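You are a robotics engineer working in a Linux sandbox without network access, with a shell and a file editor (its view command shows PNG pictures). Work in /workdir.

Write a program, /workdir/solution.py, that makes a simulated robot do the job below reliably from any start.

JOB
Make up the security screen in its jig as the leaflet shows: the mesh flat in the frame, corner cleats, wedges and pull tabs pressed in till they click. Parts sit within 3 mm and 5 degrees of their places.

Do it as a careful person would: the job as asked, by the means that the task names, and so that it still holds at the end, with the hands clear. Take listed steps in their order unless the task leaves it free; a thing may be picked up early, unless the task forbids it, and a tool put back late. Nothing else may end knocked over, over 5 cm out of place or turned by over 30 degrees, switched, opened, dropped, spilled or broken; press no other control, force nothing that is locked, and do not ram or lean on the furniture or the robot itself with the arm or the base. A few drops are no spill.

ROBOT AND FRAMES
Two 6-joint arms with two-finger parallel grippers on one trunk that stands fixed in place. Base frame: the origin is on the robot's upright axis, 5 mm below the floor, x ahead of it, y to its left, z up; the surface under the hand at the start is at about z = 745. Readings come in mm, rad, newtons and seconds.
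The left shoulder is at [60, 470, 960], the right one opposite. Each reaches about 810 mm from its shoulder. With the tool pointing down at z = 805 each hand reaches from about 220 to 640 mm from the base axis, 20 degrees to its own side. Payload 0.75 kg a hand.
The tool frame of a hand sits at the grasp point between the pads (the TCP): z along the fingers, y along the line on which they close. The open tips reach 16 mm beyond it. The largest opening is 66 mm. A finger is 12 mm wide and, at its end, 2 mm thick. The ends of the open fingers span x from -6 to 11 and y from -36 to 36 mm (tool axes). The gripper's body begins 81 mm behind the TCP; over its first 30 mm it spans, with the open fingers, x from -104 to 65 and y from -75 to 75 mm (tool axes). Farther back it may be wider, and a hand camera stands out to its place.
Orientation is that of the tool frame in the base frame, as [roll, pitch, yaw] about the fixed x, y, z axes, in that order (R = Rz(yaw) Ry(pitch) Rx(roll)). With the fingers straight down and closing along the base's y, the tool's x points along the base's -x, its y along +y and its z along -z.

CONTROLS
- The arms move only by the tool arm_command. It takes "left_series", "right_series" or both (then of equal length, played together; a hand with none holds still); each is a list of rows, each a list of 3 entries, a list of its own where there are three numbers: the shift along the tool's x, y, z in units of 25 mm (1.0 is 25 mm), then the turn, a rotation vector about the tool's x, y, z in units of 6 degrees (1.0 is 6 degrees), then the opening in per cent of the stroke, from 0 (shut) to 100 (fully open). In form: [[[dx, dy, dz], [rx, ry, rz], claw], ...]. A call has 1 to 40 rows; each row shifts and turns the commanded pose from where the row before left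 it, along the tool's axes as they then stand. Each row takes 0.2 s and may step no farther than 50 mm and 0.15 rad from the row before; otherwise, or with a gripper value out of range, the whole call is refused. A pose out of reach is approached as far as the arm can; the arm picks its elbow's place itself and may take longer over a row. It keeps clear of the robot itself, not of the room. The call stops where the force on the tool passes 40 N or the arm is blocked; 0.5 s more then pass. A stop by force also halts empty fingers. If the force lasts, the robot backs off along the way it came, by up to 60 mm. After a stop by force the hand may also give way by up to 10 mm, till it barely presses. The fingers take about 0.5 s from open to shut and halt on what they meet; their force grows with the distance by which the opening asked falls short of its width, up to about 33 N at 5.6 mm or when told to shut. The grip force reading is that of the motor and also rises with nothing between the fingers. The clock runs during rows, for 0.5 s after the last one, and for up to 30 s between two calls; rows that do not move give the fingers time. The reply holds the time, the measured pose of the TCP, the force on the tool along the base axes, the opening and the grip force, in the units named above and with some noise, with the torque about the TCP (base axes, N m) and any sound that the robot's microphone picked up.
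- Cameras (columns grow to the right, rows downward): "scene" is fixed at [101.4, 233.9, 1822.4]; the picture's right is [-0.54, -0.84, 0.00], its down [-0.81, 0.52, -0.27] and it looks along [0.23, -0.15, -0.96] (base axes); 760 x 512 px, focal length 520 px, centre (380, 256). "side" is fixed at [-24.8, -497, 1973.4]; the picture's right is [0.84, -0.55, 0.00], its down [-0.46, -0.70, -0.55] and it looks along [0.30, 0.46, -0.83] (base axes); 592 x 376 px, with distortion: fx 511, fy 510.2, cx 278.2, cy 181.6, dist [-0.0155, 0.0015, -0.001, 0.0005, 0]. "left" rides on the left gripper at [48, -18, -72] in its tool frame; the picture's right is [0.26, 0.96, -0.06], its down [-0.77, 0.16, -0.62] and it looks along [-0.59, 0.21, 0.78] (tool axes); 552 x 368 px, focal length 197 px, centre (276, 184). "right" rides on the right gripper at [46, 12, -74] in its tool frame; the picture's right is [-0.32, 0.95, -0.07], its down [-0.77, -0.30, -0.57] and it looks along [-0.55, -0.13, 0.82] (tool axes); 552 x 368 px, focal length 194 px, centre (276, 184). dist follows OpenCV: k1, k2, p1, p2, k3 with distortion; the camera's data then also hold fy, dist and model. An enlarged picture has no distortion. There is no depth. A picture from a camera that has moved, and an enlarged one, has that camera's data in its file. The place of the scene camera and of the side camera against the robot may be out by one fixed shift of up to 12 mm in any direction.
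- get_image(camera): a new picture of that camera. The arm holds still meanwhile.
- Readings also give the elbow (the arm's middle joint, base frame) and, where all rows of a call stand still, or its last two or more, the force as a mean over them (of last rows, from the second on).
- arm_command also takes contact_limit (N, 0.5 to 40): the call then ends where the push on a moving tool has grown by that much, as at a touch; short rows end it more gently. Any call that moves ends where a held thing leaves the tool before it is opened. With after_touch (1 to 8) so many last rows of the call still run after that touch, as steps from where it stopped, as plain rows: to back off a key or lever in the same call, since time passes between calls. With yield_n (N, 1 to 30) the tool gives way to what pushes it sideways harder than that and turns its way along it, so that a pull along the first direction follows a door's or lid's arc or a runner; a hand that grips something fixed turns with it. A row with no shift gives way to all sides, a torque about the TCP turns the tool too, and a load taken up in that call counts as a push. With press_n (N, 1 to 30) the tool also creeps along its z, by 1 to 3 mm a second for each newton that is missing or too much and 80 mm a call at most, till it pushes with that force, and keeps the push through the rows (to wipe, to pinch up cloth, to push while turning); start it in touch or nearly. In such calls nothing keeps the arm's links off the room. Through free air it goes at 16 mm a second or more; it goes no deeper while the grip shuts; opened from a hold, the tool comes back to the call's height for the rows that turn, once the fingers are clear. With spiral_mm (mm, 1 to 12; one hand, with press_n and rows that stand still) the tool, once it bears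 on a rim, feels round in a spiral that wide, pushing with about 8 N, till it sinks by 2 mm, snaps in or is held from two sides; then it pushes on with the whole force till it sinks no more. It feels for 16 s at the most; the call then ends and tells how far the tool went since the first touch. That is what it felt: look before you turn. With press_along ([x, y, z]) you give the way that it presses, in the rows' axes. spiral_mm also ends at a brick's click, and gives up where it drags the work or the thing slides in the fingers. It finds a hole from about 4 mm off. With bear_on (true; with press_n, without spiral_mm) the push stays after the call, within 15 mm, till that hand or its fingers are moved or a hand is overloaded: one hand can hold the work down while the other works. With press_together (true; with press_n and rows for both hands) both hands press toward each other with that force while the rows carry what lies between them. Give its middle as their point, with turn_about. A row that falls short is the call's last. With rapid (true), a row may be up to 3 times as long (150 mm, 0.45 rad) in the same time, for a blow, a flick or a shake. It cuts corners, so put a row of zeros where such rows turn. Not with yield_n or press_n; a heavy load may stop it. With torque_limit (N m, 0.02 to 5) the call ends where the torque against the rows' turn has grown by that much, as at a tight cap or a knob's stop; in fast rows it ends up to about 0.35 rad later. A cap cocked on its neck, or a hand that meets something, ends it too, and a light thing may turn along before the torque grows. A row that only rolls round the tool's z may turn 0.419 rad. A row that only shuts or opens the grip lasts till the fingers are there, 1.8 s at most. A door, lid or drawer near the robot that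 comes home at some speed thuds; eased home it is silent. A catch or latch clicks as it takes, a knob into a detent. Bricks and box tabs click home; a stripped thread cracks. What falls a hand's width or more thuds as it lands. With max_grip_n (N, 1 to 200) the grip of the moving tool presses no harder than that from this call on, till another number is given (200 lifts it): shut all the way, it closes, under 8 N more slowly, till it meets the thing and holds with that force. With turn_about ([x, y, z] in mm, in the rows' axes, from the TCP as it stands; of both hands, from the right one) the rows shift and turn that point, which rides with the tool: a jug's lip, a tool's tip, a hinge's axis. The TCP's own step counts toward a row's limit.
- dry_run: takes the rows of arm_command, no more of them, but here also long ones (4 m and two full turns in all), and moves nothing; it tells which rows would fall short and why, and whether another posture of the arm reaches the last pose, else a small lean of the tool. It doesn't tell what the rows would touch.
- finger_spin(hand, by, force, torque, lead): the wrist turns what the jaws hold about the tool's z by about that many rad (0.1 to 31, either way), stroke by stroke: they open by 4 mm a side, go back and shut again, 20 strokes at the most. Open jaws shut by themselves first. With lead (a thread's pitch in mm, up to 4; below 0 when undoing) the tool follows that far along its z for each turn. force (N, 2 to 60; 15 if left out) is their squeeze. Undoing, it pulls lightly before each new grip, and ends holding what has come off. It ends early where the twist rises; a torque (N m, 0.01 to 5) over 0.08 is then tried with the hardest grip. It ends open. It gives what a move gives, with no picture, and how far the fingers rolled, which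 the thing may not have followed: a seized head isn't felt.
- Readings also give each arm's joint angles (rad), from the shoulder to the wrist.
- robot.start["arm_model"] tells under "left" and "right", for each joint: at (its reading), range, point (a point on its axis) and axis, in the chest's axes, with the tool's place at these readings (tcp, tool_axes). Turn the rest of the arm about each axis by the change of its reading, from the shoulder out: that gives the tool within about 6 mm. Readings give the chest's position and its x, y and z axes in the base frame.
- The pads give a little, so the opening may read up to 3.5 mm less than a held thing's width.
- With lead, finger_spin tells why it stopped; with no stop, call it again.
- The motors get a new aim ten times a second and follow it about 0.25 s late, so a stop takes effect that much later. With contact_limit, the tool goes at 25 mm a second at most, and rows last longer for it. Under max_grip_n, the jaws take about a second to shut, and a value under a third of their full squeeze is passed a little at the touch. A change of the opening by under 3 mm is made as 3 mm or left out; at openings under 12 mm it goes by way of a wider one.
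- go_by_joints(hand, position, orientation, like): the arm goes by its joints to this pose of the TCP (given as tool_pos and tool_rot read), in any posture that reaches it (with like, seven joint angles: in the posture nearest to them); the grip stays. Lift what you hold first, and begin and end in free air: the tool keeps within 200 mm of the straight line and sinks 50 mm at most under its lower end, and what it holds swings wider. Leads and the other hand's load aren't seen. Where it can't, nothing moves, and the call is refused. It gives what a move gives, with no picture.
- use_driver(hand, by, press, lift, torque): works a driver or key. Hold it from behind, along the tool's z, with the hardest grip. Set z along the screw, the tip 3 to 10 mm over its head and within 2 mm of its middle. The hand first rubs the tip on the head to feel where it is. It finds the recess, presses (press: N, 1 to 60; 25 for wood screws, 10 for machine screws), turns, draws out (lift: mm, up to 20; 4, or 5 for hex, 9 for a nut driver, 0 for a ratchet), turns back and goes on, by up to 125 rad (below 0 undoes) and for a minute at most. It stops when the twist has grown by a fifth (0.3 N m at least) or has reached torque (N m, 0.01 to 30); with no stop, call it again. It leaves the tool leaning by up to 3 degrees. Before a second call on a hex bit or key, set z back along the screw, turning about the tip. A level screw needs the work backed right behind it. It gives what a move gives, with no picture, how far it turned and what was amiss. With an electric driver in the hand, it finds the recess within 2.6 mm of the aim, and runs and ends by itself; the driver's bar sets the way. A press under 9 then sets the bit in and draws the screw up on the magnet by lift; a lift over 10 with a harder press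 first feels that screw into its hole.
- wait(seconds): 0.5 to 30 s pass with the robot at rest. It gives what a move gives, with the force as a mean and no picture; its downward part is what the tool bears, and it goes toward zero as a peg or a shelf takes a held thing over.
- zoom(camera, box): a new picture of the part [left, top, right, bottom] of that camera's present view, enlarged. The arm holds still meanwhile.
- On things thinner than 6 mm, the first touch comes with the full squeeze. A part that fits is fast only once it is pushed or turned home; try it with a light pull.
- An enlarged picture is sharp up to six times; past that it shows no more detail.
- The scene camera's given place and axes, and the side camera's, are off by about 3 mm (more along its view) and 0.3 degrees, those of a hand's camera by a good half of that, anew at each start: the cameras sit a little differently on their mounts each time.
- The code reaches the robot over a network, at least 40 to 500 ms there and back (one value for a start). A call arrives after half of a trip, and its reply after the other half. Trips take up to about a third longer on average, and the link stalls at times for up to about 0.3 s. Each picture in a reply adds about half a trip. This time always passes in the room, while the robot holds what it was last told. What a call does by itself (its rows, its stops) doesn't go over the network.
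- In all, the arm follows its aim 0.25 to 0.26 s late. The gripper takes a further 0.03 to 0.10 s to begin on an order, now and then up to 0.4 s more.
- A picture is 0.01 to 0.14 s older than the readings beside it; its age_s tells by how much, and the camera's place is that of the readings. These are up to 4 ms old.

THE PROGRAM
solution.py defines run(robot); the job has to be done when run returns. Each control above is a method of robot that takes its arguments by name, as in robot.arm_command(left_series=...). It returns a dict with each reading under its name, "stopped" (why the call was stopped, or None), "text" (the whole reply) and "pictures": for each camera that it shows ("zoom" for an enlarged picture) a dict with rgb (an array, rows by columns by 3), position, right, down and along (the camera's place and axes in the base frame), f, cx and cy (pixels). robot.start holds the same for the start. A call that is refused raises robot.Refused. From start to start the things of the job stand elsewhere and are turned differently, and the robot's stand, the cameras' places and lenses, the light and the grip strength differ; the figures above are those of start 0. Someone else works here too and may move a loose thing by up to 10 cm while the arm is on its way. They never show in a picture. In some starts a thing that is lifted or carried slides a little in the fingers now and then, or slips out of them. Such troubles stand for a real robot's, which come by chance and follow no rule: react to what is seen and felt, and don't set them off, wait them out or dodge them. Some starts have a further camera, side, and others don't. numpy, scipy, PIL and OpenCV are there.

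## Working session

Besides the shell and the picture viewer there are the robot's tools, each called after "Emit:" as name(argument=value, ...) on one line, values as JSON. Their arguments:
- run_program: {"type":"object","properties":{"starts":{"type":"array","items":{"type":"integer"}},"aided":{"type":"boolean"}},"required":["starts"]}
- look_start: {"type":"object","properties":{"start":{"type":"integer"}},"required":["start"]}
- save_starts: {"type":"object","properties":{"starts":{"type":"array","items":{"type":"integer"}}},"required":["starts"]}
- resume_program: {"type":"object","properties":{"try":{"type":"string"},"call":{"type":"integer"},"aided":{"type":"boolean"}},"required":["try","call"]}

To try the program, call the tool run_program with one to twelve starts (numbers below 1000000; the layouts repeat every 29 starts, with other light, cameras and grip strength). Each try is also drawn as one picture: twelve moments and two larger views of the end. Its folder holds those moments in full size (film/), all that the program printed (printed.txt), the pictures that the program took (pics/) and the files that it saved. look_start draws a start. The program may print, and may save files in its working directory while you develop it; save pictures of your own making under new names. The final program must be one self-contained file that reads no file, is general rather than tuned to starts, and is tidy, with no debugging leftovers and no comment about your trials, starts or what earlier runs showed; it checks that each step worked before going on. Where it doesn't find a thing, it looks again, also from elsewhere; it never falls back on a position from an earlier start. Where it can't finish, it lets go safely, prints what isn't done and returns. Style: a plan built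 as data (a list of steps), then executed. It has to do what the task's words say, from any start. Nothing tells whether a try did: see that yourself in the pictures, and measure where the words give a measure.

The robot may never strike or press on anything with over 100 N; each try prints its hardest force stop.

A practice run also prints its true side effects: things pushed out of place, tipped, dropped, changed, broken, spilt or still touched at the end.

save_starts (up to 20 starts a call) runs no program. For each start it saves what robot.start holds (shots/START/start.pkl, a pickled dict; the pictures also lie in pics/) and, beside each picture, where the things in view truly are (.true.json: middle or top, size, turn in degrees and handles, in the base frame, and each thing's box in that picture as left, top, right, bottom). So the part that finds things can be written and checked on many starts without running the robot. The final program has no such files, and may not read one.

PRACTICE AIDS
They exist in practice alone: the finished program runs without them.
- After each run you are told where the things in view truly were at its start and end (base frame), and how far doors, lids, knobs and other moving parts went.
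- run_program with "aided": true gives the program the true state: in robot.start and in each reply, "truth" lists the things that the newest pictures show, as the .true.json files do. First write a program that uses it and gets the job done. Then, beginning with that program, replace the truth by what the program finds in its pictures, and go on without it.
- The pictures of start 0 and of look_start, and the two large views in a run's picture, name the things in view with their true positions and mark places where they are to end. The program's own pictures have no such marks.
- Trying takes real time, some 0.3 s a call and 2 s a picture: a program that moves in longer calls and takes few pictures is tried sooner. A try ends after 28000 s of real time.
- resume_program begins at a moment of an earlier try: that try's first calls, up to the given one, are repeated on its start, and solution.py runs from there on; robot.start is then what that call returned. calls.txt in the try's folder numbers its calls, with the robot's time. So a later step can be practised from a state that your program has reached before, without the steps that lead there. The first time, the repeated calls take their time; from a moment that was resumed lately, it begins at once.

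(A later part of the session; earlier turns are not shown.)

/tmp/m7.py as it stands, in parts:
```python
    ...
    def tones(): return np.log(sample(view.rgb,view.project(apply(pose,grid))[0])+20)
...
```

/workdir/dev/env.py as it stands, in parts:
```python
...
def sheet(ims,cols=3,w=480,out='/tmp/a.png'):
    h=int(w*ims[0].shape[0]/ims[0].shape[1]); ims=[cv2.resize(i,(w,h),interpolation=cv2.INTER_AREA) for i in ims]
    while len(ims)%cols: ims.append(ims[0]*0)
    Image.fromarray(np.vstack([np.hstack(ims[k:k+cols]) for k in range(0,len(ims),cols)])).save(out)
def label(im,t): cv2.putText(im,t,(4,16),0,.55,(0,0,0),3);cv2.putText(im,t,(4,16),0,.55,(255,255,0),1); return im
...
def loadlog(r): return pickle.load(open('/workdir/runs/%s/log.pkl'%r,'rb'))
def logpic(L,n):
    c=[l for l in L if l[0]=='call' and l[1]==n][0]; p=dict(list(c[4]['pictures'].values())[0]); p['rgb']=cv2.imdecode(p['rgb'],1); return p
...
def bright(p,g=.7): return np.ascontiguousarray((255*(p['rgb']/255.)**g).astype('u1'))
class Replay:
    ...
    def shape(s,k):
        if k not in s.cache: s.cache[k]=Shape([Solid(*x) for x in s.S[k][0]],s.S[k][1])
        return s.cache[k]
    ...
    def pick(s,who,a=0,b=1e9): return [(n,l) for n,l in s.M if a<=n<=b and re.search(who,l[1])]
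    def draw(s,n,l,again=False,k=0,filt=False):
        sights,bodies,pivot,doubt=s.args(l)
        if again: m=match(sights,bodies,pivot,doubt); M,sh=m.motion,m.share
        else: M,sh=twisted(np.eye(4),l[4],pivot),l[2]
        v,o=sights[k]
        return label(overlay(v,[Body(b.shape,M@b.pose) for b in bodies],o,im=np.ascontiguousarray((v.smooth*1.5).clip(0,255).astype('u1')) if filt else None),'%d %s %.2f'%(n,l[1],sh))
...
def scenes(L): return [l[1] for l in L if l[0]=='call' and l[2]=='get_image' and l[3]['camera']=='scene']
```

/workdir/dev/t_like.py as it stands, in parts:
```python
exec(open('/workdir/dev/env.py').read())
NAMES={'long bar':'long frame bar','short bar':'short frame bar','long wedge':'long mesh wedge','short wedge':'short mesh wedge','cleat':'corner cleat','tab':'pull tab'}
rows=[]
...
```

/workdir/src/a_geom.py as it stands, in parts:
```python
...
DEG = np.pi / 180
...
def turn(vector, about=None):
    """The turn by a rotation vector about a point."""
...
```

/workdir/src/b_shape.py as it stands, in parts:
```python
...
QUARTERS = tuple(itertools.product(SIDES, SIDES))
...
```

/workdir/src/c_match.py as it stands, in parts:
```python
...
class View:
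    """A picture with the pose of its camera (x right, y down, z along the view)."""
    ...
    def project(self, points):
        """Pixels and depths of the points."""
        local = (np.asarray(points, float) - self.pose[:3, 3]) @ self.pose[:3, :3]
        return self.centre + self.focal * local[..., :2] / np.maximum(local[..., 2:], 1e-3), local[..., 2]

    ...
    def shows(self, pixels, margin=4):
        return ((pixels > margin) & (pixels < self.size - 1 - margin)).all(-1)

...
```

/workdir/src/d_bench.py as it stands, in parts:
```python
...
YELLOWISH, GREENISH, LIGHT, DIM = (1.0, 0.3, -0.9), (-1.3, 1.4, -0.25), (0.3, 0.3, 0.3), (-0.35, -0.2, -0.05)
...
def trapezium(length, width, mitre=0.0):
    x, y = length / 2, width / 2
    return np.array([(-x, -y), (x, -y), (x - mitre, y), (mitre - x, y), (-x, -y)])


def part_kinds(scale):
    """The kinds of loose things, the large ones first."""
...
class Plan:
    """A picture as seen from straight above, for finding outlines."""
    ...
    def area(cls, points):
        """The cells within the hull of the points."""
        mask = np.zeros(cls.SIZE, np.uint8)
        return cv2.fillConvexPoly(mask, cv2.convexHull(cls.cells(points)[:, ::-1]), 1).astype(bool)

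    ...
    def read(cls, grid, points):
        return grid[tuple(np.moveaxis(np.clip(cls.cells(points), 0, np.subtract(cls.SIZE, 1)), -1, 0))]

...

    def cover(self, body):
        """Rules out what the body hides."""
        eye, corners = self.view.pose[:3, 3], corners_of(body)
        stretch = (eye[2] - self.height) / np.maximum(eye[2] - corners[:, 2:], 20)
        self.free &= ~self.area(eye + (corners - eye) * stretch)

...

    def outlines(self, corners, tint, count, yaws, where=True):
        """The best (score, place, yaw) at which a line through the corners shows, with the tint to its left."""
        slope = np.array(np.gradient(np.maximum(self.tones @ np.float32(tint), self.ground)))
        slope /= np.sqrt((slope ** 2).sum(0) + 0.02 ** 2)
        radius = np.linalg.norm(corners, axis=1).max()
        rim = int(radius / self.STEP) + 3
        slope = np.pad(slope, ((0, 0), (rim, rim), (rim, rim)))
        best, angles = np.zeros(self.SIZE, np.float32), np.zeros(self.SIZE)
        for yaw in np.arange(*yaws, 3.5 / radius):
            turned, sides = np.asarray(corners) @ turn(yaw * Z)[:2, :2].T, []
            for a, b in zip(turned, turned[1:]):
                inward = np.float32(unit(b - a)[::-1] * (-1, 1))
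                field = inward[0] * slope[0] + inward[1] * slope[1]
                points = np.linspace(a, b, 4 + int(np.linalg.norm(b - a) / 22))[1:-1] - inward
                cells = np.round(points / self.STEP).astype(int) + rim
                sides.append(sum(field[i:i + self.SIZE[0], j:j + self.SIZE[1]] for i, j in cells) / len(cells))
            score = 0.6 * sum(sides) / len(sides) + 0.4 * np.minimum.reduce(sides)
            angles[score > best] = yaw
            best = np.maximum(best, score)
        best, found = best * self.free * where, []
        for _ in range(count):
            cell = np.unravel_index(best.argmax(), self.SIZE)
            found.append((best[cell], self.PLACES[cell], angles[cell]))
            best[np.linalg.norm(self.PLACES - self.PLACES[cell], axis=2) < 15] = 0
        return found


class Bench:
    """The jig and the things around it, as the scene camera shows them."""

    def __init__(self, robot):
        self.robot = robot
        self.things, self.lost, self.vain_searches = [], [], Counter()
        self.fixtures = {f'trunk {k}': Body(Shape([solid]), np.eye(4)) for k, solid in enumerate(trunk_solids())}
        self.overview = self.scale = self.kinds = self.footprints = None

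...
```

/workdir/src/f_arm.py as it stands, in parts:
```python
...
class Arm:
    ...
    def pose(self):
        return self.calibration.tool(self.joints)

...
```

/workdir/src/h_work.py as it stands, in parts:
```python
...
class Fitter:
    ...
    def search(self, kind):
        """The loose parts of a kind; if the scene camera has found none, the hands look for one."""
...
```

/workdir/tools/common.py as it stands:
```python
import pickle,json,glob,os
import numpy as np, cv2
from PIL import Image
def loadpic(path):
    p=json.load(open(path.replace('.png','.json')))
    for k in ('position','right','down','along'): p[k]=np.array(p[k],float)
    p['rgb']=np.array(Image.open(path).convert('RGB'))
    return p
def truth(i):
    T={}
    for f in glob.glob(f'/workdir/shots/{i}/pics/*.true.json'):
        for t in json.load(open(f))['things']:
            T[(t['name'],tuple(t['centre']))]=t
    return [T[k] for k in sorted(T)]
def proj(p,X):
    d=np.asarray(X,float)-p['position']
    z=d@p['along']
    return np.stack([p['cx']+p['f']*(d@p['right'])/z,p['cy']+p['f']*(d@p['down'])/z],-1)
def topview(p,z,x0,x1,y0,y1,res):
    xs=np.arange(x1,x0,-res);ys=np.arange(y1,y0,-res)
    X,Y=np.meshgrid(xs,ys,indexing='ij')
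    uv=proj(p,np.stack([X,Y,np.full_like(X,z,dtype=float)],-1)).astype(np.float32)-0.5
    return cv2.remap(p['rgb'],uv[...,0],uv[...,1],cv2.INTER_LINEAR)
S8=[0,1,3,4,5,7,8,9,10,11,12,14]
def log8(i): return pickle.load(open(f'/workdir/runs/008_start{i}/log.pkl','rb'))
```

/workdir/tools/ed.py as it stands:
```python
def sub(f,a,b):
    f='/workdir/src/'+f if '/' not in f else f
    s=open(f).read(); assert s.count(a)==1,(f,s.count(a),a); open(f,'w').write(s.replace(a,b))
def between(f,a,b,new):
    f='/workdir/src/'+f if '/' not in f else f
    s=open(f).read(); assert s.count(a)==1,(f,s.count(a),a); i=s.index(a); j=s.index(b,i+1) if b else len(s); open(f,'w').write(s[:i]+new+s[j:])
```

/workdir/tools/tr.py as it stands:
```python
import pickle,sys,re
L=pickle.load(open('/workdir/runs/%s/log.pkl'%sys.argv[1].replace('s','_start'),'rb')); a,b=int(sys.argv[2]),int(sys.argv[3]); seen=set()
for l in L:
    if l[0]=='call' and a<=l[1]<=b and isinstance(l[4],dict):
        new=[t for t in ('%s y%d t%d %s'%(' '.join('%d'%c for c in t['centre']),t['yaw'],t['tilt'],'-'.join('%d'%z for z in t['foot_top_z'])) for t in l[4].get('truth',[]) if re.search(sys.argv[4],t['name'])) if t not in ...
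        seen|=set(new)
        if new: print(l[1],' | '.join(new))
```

```bash
cd /workdir && cat > /tmp/q.py <<'E'
exec(open('/workdir/dev/env.py').read())
import collections
rows=pickle.load(open('/tmp/l1.pkl','rb'))+pickle.load(open('/tmp/l2.pkl','rb'))
G=collections.defaultdict(list)
for o in rows: G[o['run'],o['n']].append(o)
B=[(max(g,key=lambda o:o['like']+.3*o['share'])) for g in G.values()]
P=sorted([o for o in B if o['cls']=='phantom' and o['like']>.4],key=lambda o:-o['like']); U=[]
for o in P:
    if not any(u['run']==o['run'] and np.linalg.norm(u['mid']-o['mid'])<130 for u in U): U.append(o)
U=U[:9]+[o for o in B if o['cls']=='true' and o['like']<.4 and o['kind']!='short bar'][:7]
ims=[]; Ls={}
for o in U:
    print(o['run'],o['n'],o['kind'],o['cls'],o['mid'].round(),round(o['tilt']),round(o['share'],2),round(o['like'],2))
    if o['run'] not in Ls: Ls={o['run']:loadlog(o['run'])}
    ims.append(label(cv2.resize(bright(logpic(Ls[o['run']],o['n'])),(380,256),interpolation=cv2.INTER_AREA),'%s %d'%(o['run'],o['n'])))
sheet(ims,4,330)
E
python3 /tmp/q.py
```

```text
019_start0 571 long wedge phantom [ 712. -495.  748.] 48 0.67 0.77
019_start6 356 long wedge phantom [ 565. -554.  749.] 49 0.56 0.77
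019_start6 231 long wedge phantom [ 705. -542.  749.] 49 0.52 0.75
019_start0 573 long wedge phantom [ 383. -528.  750.] 90 0.59 0.71
019_start12 573 long wedge phantom [ 396. -634.  749.] 48 0.45 0.69
019_start12 549 long wedge phantom [ 579. -617.  750.] 91 0.65 0.68
019_start12 842 long wedge phantom [ 797. -596.  750.] 91 0.61 0.68
019_start5 38 long wedge phantom [ 368. -434.  758.] 0 0.71 0.68
019_start8 794 short wedge phantom [ 677. -566.  750.] 90 0.54 0.67
019_start6 36 tab true [327.  -6. 749.] 91 0.68 0.37
019_start6 543 tab true [327.  -6. 749.] 94 0.46 0.05
018_start4 705 long wedge true [ 447. -313.  758.] 0 0.87 -0.01
019_start8 39 tab true [ 315. -111.  749.] 91 0.67 0.27
019_start8 741 tab true [ 364. -141.  749.] 90 0.35 0.25
019_start12 23 tab true [ 314. -164.  749.] 89 0.73 0.37
```

View /tmp/a.png

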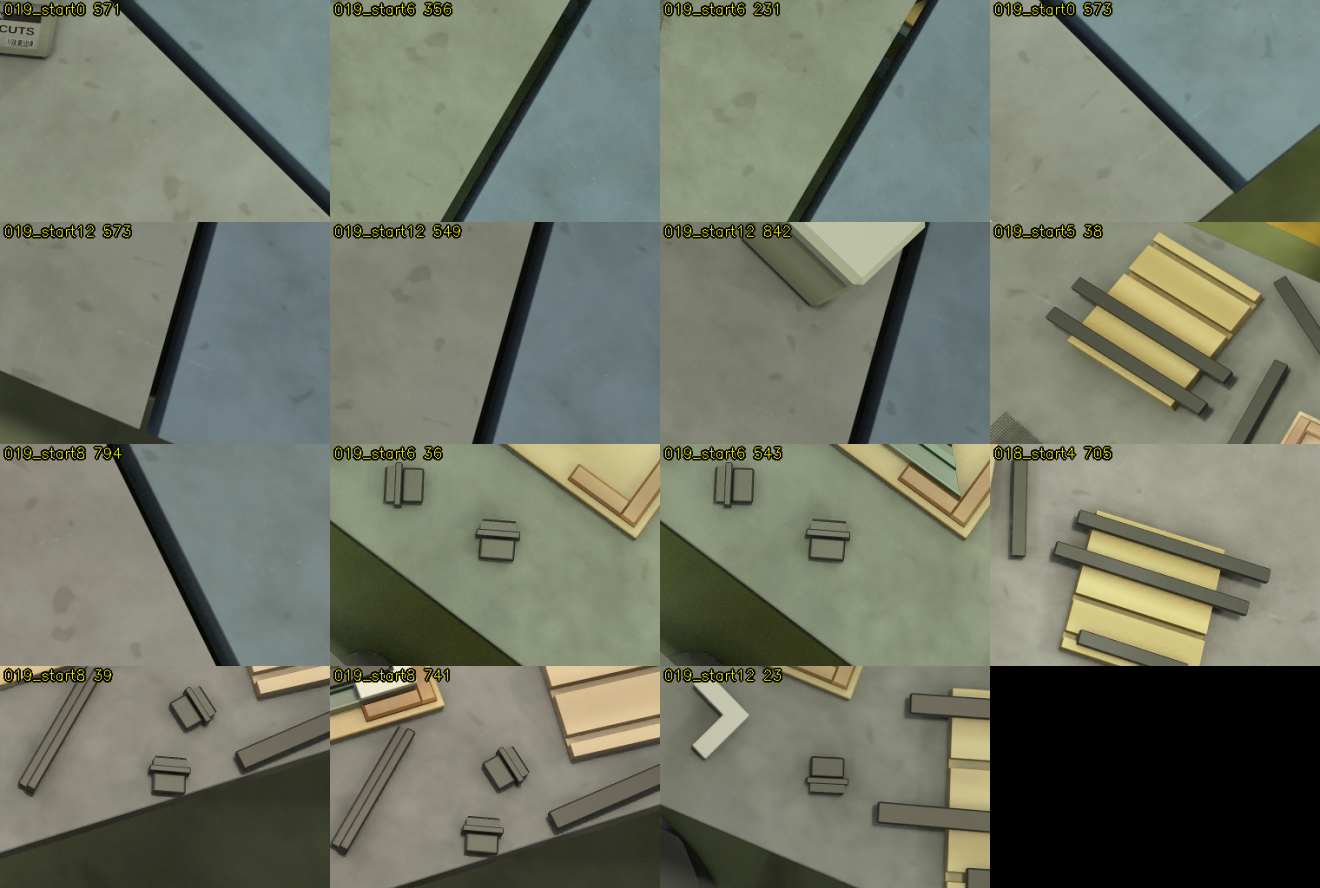

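```bash
cd /workdir && cat > dev/mk_scenes.py <<'E'
exec(open('/workdir/dev/env.py').read())
out=[]
for r in sorted(glob.glob('runs/01[689]_*')+glob.glob('runs/020_*')):
    L=loadlog(r[5:]); seen=set(); st=[l[1] for l in L if l[0]=='state']
    S=[l[1] for l in L if l[0]=='shapes']; sc=pickle.loads(st[0])[3] if st else [v[1] for v in S[0].values() if v[1]!=1][-1]
    for l in L:
        if l[0]=='call' and l[2]=='get_image' and l[3]['camera']=='scene' and l[4].get('truth'):
            T=l[4]['truth']; key={(t['name'],*(np.array(t['centre'][:2])//8)) for t in T}
            if len(key-seen)>=1 and (not seen or any('wedge' in k[0] or 'tab' in k[0] or len(out)%3==0 for k in key-seen)): out.append((r[5:],l[1],logpic(L,l[1]),T,sc)); seen|=key
pickle.dump(out,open('/tmp/scenes.pkl','wb')); print(len(out))
E
python3 dev/mk_scenes.py
cat > /tmp/q.py <<'E'
exec(open('/workdir/dev/env.py').read())
D=pickle.load(open('/tmp/scenes.pkl','rb')); ims=[]; done=set()
def table(plan):
    t=plan.tones
    rough=np.ptp([cv2.dilate(t,np.ones((3,3))),cv2.erode(t,np.ones((3,3)))],0).max(2)
    plain=(np.ptp(t,axis=2)<0.09)&(np.abs(t).max(2)<0.35)&(rough<0.12)&(plan.PLACES[...,0]>170)&plan.view.shows(plan.view.project(np.dstack([plan.PLACES,np.full(plan.SIZE,plan.height)]))[0])
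    m=cv2.morphologyEx(np.uint8(plain),cv2.MORPH_OPEN,cv2.getStructuringElement(cv2.MORPH_ELLIPSE,(17,17)))
    return m,Plan.area(Plan.PLACES[m>0])
for r,n,p,T,sc in D:
    if r[4:] in done: continue
    done.add(r[4:]); plan=Plan(View(p)); m,h=table(plan)
    im=(np.exp(plan.tones)*150-20).clip(0,255).astype('u1'); im[m>0,2]+=40; im[cv2.morphologyEx(np.uint8(h),cv2.MORPH_GRADIENT,np.ones((3,3)))>0]=(255,0,0)
    ims.append(label(im[::-1,::-1].copy(),r))
sheet(ims,4,370)
E
python3 /tmp/q.py
```

```text
62
```

View /tmp/a.png

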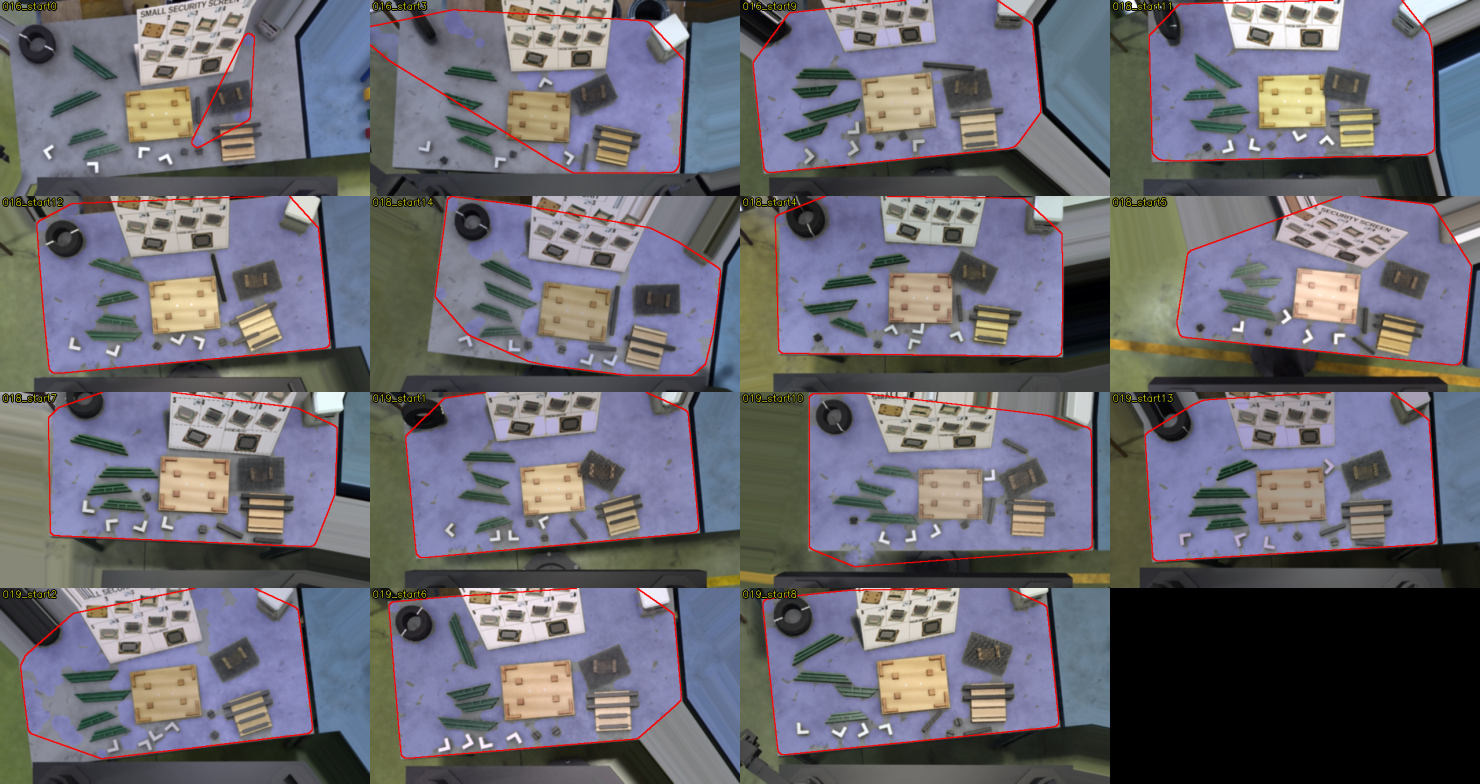

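```bash
cd /workdir && cat > /tmp/e.py <<'E'
exec(open('/workdir/tools/ed.py').read())
sub('d_bench.py','''    def cover(self, body):''','''    def beyond_table(self):
        """The cells outside the hull of the even patches that have the table's colour."""
        rough = cv2.morphologyEx(self.tones, cv2.MORPH_GRADIENT, np.ones((3, 3))).max(2)
        count, labels = cv2.connectedComponents(cv2.erode(np.uint8(self.free & (rough < 0.12)), np.ones((7, 7))))
        grey = [k for k in range(1, count) if np.ptp(np.median(self.tones[labels == k], axis=0)) < 0.18]
        return self.free & ~self.area(self.PLACES[cv2.dilate(np.uint8(np.isin(labels, grey)), np.ones((11, 11))) > 0])

    def cover(self, body):''')
E
python3 /tmp/e.py; cat > /tmp/q.py <<'E'
exec(open('/workdir/dev/env.py').read())
D=pickle.load(open('/tmp/scenes.pkl','rb')); ims=[]; done=set()
for r,n,p,T,sc in D:
    if r[4:] in done: continue
    done.add(r[4:]); plan=Plan(View(p)); m=plan.beyond_table()
    im=(np.exp(plan.tones)*150-20).clip(0,255).astype('u1'); im[m,0]=170
    ims.append(label(im[::-1,::-1].copy(),r))
sheet(ims,4,370)
E
python3 /tmp/q.py
```

```text
(no output)
```

View /tmp/a.png

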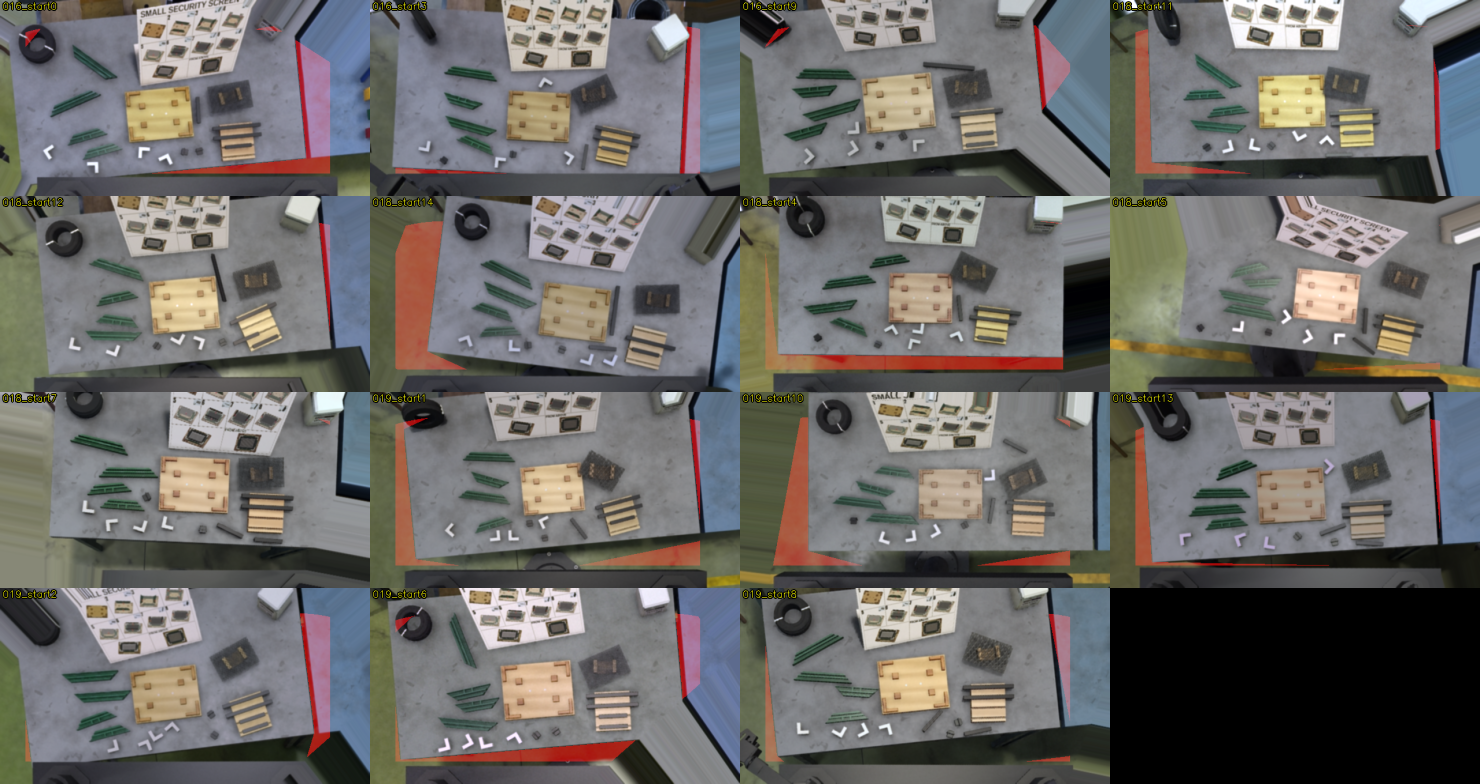

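```bash
cd /workdir && cat > /tmp/q.py <<'E'
exec(open('/workdir/dev/env.py').read())
import inspect
src=open('/workdir/src/d_bench.py').read(); src=src[src.index('    def outlines'):src.index('class Bench')]
import textwrap
src=textwrap.dedent(src)
line="field = inward[0] * slope[0] + inward[1] * slope[1]"
V={'A':src,
 'B':src.replace(line,line+"; field=np.maximum(field,-0.8*np.roll(field,-np.round(1.6*inward).astype(int),(0,1)))"),
 'C':src.replace(line,line+"; field=np.maximum(field,-0.6*field)"),
 'D':src.replace("np.maximum(self.tones @ np.float32(tint), self.ground)","cv2.morphologyEx(np.maximum(self.tones @ np.float32(tint), self.ground),cv2.MORPH_TOPHAT,cv2.getStructuringElement(2,(17,17)))")}
F={}
for k,s in V.items(): exec(s); F[k]=outlines
D=pickle.load(open('/tmp/scenes.pkl','rb')); NAMES={'long wedge':'long mesh wedge','short wedge':'short mesh wedge','tab':'pull tab'}
res=[]; seen=set()
for r,n,p,T,sc in D[int(sys.argv[1])::2]:
    K=part_kinds(sc); plan=Plan(View(p)); plan.free&=~plan.beyond_table(); tz=min(t['foot_top_z'][0] for t in T if 'jig' in t['name'])
    eye=plan.view.pose[:3,3]
    def at(t):
        c=np.array(t['centre'])+(0,0,4); return (eye+(c-eye)*(eye[2]-plan.height)/(eye[2]-c[2]))[:2]
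    def box(t): return Plan.area(at(t)+(np.array(QUARTERS)*t['size'][:2]/2)@turn(t['yaw']*DEG*Z)[:2,:2].T)
    jig=[t for t in T if 'jig' in t['name']][0]; J=box(jig)
    for t in T:
        if 'board' in t['name']: plan.ground[box(t)]=-.4
        if re.search('bar|sheet|leaflet',t['name']): plan.free&=~box(t)
    plan.free&=~J
    for name,tn in NAMES.items():
        k=K[name]; TT=[t for t in T if t['name']==tn and not Plan.read(J,at(t))]
        if any((r[4:],tn,*(at(t)//10)) not in seen for t in TT):
            R={v:f(plan,k.outline,k.tint,14,(0,np.pi)) for v,f in F.items()}
            for t in TT:
                if (r[4:],tn,*(at(t)//10)) in seen: continue
                seen.add((r[4:],tn,*(at(t)//10))); row={}
                for v,c in R.items():
                    hit=[s for s,pl,y in c if np.linalg.norm(pl-at(t))<22]; ph=[s for s,pl,y in c if all(np.linalg.norm(pl-at(u))>k.shape.radius+10 for u in TT)]
                    s=hit[0] if hit else 0; row[v]=(round(float(s),2),int(sum(x>s for x in ph)))
                res.append((r,n,name,row))
        for t in TT: plan.free&=~box(t)
pickle.dump(res,open('/tmp/o%s.pkl'%sys.argv[1],'wb'))
E
(python3 /tmp/q.py 0 & python3 /tmp/q.py 1; wait); python3 - <<'E'
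import pickle,numpy as np
res=pickle.load(open('/tmp/o0.pkl','rb'))+pickle.load(open('/tmp/o1.pkl','rb'))
for name in('long wedge','short wedge','tab'):
    for v in 'ABCD':
        a=np.array([r[3][v] for r in res if r[2]==name]); print(name,v,len(a),np.sort(a[:,0])[:6],np.median(a[:,0]),np.sort(a[:,1])[-8:])
for r in res:
    if r[3]['A'][0]<.6 or r[3]['B'][1]>1: print(r)
E
```

```text
Traceback (most recent call last):
Traceback (most recent call last):
  File "/tmp/q.py", line 16, in <module>
    K=part_kinds(sc); plan=Plan(View(p)); plan.free&=~plan.beyond_table(); tz=min(t['foot_top_z'][0] for t in T if 'jig' in t['name'])
                                                                              ~~~^^^^^^^^^^^^^^^^^^^^^^^^^^^^^^^^^^^^^^^^^^^^^^^^^^^^^
ValueError: min() iterable argument is empty
  File "/tmp/q.py", line 16, in <module>
    K=part_kinds(sc); plan=Plan(View(p)); plan.free&=~plan.beyond_table(); tz=min(t['foot_top_z'][0] for t in T if 'jig' in t['name'])
                                                                              ~~~^^^^^^^^^^^^^^^^^^^^^^^^^^^^^^^^^^^^^^^^^^^^^^^^^^^^^
ValueError: min() iterable argument is empty
Traceback (most recent call last):
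  File "<stdin>", line 2, in <module>
FileNotFoundError: [Errno 2] No such file or directory: '/tmp/o0.pkl'
```

```bash
cd /workdir && python3 - <<'E'
import pickle
D=pickle.load(open('/tmp/scenes.pkl','rb')); print([(t['name'],t['size']) for t in {t['name']:t for t in D[0][3]}.values()])
E
```

```text
[('long frame bar', [240.0, 36.0, 14.0]), ('short frame bar', [179.0, 36.0, 14.0]), ('steel mesh sheet', [180.0, 120.0, 2.0]), ('corner cleat', [48.0, 48.0, 16.0]), ('long mesh wedge', [207.0, 16.0, 15.0]), ('short mesh wedge', [114.0, 16.0, 15.0]), ('pull tab', [32.0, 13.0, 29.0]), ('pull handle box', [106.0, 43.0, 26.0])]
```

```bash
cd /workdir && python3 - <<'E'
s=open('/tmp/q.py').read()
s=s.replace("; tz=min(t['foot_top_z'][0] for t in T if 'jig' in t['name'])","")
s=s.replace("jig=[t for t in T if 'jig' in t['name']][0]; J=box(jig)","""def rect(a,b):
        o=trapezium(a,b)*sc; _,pl,y=plan.outlines(o,YELLOWISH,1,(0,np.pi))[0]; return Plan.area(pl+o@turn(y*Z)[:2,:2].T)
    J=rect(280,220); plan.free&=~J; plan.ground[rect(140,156)]=-.4""")
open('/tmp/q.py','w').write(s)
E
(python3 /tmp/q.py 0 & python3 /tmp/q.py 1; wait); cat > /tmp/r.py <<'E'
import pickle,numpy as np
res=pickle.load(open('/tmp/o0.pkl','rb'))+pickle.load(open('/tmp/o1.pkl','rb'))
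for name in('long wedge','short wedge','tab'):
    for v in res[0][3]:
        a=np.array([r[3][v] for r in res if r[2]==name]); print(name,v,len(a),np.sort(a[:,0])[:6],np.median(a[:,0]),np.sort(a[:,1])[-8:])
for r in res:
    if r[3]['A'][0]<.6 or r[3]['B'][1]>1: print(r)
E
python3 /tmp/r.py
```

```text
long wedge A 59 [0.68 0.76 0.76 0.76 0.77 0.78] 0.91 [0. 0. 0. 0. 0. 0. 0. 0.]
long wedge B 59 [0.8  0.84 0.85 0.86 0.87 0.87] 0.93 [0. 0. 0. 0. 0. 0. 0. 0.]
long wedge C 59 [0.76 0.82 0.84 0.85 0.85 0.85] 0.91 [0. 0. 0. 0. 0. 0. 0. 0.]
long wedge D 59 [0.68 0.75 0.75 0.76 0.76 0.76] 0.91 [0. 0. 0. 0. 0. 0. 0. 0.]
short wedge A 58 [0.   0.   0.   0.53 0.7  0.78] 0.89 [ 0.  0.  1.  1. 10. 12. 13. 13.]
short wedge B 58 [0.69 0.72 0.72 0.78 0.79 0.8 ] 0.89 [0. 0. 1. 1. 1. 2. 3. 3.]
short wedge C 58 [0.62 0.63 0.7  0.72 0.76 0.78] 0.89 [0. 0. 0. 0. 1. 2. 6. 8.]
short wedge D 58 [0.   0.   0.48 0.51 0.7  0.76] 0.88 [ 0.  0.  0.  1.  2.  9. 11. 12.]
tab A 59 [0.63 0.65 0.7  0.76 0.77 0.78] 0.93 [ 0.  0.  0.  0.  1.  1.  7. 10.]
tab B 59 [0.73 0.81 0.81 0.81 0.84 0.84] 0.93 [0. 0. 0. 0. 0. 0. 1. 1.]
tab C 59 [0.7  0.73 0.74 0.77 0.78 0.78] 0.93 [0. 0. 0. 0. 1. 1. 1. 1.]
tab D 59 [0.63 0.69 0.76 0.76 0.77 0.8 ] 0.93 [0. 0. 0. 0. 0. 1. 2. 3.]
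('018_start11', 5, 'short wedge', {'A': (0.0, 13), 'B': (0.72, 2), 'C': (0.62, 8), 'D': (0.0, 12)})
('019_start13', 5, 'short wedge', {'A': (0.0, 12), 'B': (0.82, 0), 'C': (0.72, 0), 'D': (0.48, 9)})
('016_start3', 5, 'short wedge', {'A': (0.7, 1), 'B': (0.72, 3), 'C': (0.7, 2), 'D': (0.7, 1)})
('018_start11', 81, 'short wedge', {'A': (0.0, 13), 'B': (0.69, 3), 'C': (0.63, 6), 'D': (0.0, 11)})
('019_start13', 695, 'short wedge', {'A': (0.53, 10), 'B': (0.83, 0), 'C': (0.76, 0), 'D': (0.51, 2)})
```

```bash
cd /workdir && python3 tools/show.py 019_start6 111 175 nm | cut -c1-150 | grep -v "learn_fingers" | head -60; python3 tools/tr.py 019s6 1 260 'short frame'; python3 - <<'E'
import pickle
for o in pickle.load(open('/tmp/l1.pkl','rb')):
    if o['run']=='019_start6' and o['kind']=='short bar' and o['n']<175: print(o['n'],o['mid'].round(),round(o['yaw']),round(o['tilt']),round(o['share'],2),round(o['like'],2))
E
```

```text
111    look.learn 0.73/215 [-0.1 -0.2  0.1  0.1 -0.   0.1]
111    review.best_guess 0.66/258 [ 0.2 -0.7  0.  -0.  -0.2  0.1]
111    review.best_guess 0.68/264 [ 0.1 -1.5  0.2  0.6 -0.2 -0.1]
111    seat left cost 0.7 at [ 0.  19.4  4.9] z [35.  0.] off [ 0.8  0.2  0.   0.2 -0.   0.1] click False
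111 STEP 2 left short bar
114    find.examine 0.56/210 [-2.  -7.7 -0.  -0.2 -0.3  4.6]
114    find.examine 0.27/100 [-0.9  1.5 -0.   0.   0.   4.6]
115    find.examine 0.47/177 [ 1.6  3.9 -0.  -0.1 -0.2 -0.9]
115    find.examine 0.23/86 [-3.3 -2.8 -0.   0.1  0.2 -0.8]
116    find.examine 0.56/210 [ 3.   7.2 -0.  -0.1 -0.2 -1.5]
116    find.examine 0.28/104 [-2.8 -0.2 -0.   0.   0.1 -1.5]
117    find.examine 0.35/132 [ 2.8 19.3  0.   0.   0.1 -8. ]
117    find.examine 0.16/63 [5.4 1.3 0.  0.  0.  1.6]
118    find.examine 0.32/125 [ 2.7  4.5  0.   0.  -0.1 -4.9]
118    find.examine 0.18/71 [ 3.4 -2.7 -0.   0.  -0.  -4.8]
119    find.examine 0.19/73 [-1.3 -6.2 -0.   0.1  0.1  2.1]
119    find.examine 0.17/68 [ 5.5 -5.2 -0.  -0.  -0.1 -0.7]
120    find.examine 0.27/105 [-0.9 -2.2  0.  -0.   0.   6.2]
120    find.examine 0.36/136 [-1.4  1.9 -0.   0.  -0.   6.2]
121    find.examine 0.18/74 [-6.  -1.8 -0.   0.  -0.  -1.1]
121    find.examine 0.18/72 [ 2.7 -2.1 -0.   0.1 -0.1 -2.5]
122    find.examine 0.10/34 [-1.4  2.6  0.  -0.   0.   1.3]
122    find.examine 0.16/56 [2.3 0.9 0.  0.  0.  7.7]
123    find.examine 0.25/91 [-3.   2.1  0.   0.  -0.  -3.5]
123    find.examine 0.30/110 [-3.   4.  -0.   0.  -0.  -3.5]
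124    find.examine 0.25/92 [-0.6 -3.3 -0.   0.  -0.  -1.5]
124    find.examine 0.34/123 [-0.6  9.1  0.   0.  -0.  -1.5]
125    find.examine 0.26/97 [-3.  -0.4 -0.   0.   0.   5.5]
125    find.examine 0.32/118 [-1.8 -3.9  0.   0.   0.   5.5]
126    find.examine 0.22/80 [-0.5  4.9  0.  -0.   0.  -1.4]
126    find.examine 0.26/95 [-0.5  1.4  0.  -0.   0.  -1.5]
127    find.examine 0.31/122 [ 4.5 -2.3 -0.  -0.  -0.2  5.3]
127    find.examine 0.17/66 [ 4.8 -4.4 -0.   0.   0.   5.3]
128    find.examine 0.53/188 [ 7.7  0.3  0.   0.1  0.  -0.5]
128    find.examine 0.51/190 [ 2.5 -0.7  0.  -0.3 -0.  -0.4]
128    find.examine 0.55/176 [ 3.2 -4.2  0.   0.3  0.  -0.5]
128    find.examine 0.52/230 [-2.6 -1.   0.   0.3  0.  -0.5]
128    find.examine 0.47/190 [-2.1 -1.1 -0.  -0.6 -0.1 -0.4]
128    find.examine 0.44/165 [ 0.6 -2.6  0.   0.2  0.  -0.5]
129    find.examine 0.75/283 [11.4  2.3 -0.  -0.   0.1 -0.2]
130    find.examine 0.52/186 [ 4.4 -1.4  0.   0.1  0.  -0.5]
130    find.examine 0.52/197 [-7.5 -3.  -0.  -0.3 -0.  -0.5]
130    find.examine 0.55/178 [ 6.7 -5.3  0.   0.4  0.  -0.5]
130    find.examine 0.55/246 [-1.3 -2.3  0.   0.4  0.  -0.5]
130    find.examine 0.48/197 [ 4.3 -2.   0.  -0.6 -0.1 -0.5]
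130    find.examine 0.46/172 [-2.1 -4.2  0.   0.2  0.  -0.5]
131    find.examine 0.46/136 [-3.5 -1.1  0.   0.1  0.  -0.5]
131    find.examine 0.48/158 [-1.5 -1.1  0.  -0.5 -0.  -0.7]
131    find.examine 0.51/135 [-2.1 -5.2  0.   0.2  0.  -0.5]
131    find.examine 0.63/266 [-0.2 -1.2  0.   0.6  0.1 -0.5]
131    find.examine 0.49/176 [-0.4 -1.4 -0.  -0.7 -0.1 -0.5]
131    find.examine 0.51/188 [ 0.5 -3.   0.   0.3  0.  -0.5]
132    find.examine 0.17/50 [-3.3 -0.4 -0.  -0.   0.  -1.1]
132    find.examine 0.15/54 [-5.7 -0.3  0.  -0.   0.   0.1]
132    find.examine 0.37/132 [-16.3   1.5   0.    0.   -0.   -4.8]
132    find.examine 0.15/53 [-2.9 -3.9 -0.   0.  -0.  -1.1]
132    find.examine 0.20/70 [-4.8 -4.4  0.   0.  -0.  -0.2]
132    find.examine 0.18/67 [-1.9  0.2  0.  -0.   0.  -1. ]
133    find.examine 0.35/101 [ 0.7 -0.9  0.  -0.  -0.1 -1.2]
133    find.examine 0.42/143 [-1.1  0.8 -0.   0.1  0.2 -1.2]
1 440 340 749 y99 t0 741-756 | 495 377 749 y102 t0 741-756
94 380 345 749 y70 t0 741-756 | 427 351 749 y68 t0 741-756
150 381 345 749 y70 t1 741-757
151 382 345 749 y70 t0 741-756 | 428 351 749 y68 t0 741-756
152 380 345 749 y69 t0 741-756 | 426 351 749 y69 t0 741-756
252 426 352 749 y69 t0 741-756
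254 427 352 749 y68 t0 741-756
256 428 352 749 y68 t0 741-756
12 [493. 370. 750.] 103 0 0.81 0.67
12 [494. 367. 750.] -77 0 0.34 0.21
13 [439. 334. 750.] 99 0 0.76 0.61
13 [440. 329. 750.] -81 0 0.35 0.22
114 [425. 345. 750.] 68 0 0.56 0.13
115 [379. 339. 750.] 70 0 0.47 -0.02
116 [425. 344. 750.] 68 0 0.56 0.09
117 [378. 339. 750.] 71 0 0.35 0.04
118 [203. 439. 750.] 95 0 0.32 -0.05
120 [ 266. -308.  750.] 95 0 0.36 0.11
123 [197. -89. 750.] -90 0 0.3 0.01
124 [197. -63. 750.] -90 0 0.34 -0.03
125 [433. 363. 750.] 68 0 0.32 -0.08
127 [202. 447. 750.] 95 0 0.31 -0.02
158 [424. 345. 750.] 69 0 0.56 0.1
159 [379. 339. 750.] 69 0 0.47 0.08
159 [395. 332. 750.] -111 0 0.33 -0.46
160 [379. 339. 750.] 69 0 0.48 0.07
162 [203. 438. 750.] 95 0 0.32 -0.07
163 [205. 413. 750.] 95 0 0.31 -0.11
166 [419. 331. 750.] 69 0 0.32 -0.28
169 [ 265. -297.  750.] 95 0 0.35 0.04
171 [201. 465. 750.] 95 0 0.3 -0.08
```

```bash
cd /workdir && cat > /tmp/q.py <<'E'
exec(open('/workdir/dev/env.py').read())
R=Replay('019_start6'); ims=[]
for n in (12,114):
    ims+=[bright(logpic(R.L,n)),R.draw(*R.pick('examine',n,n)[0])]
sheet(ims,2,700)
E
python3 /tmp/q.py
```

```text
(no output)
```

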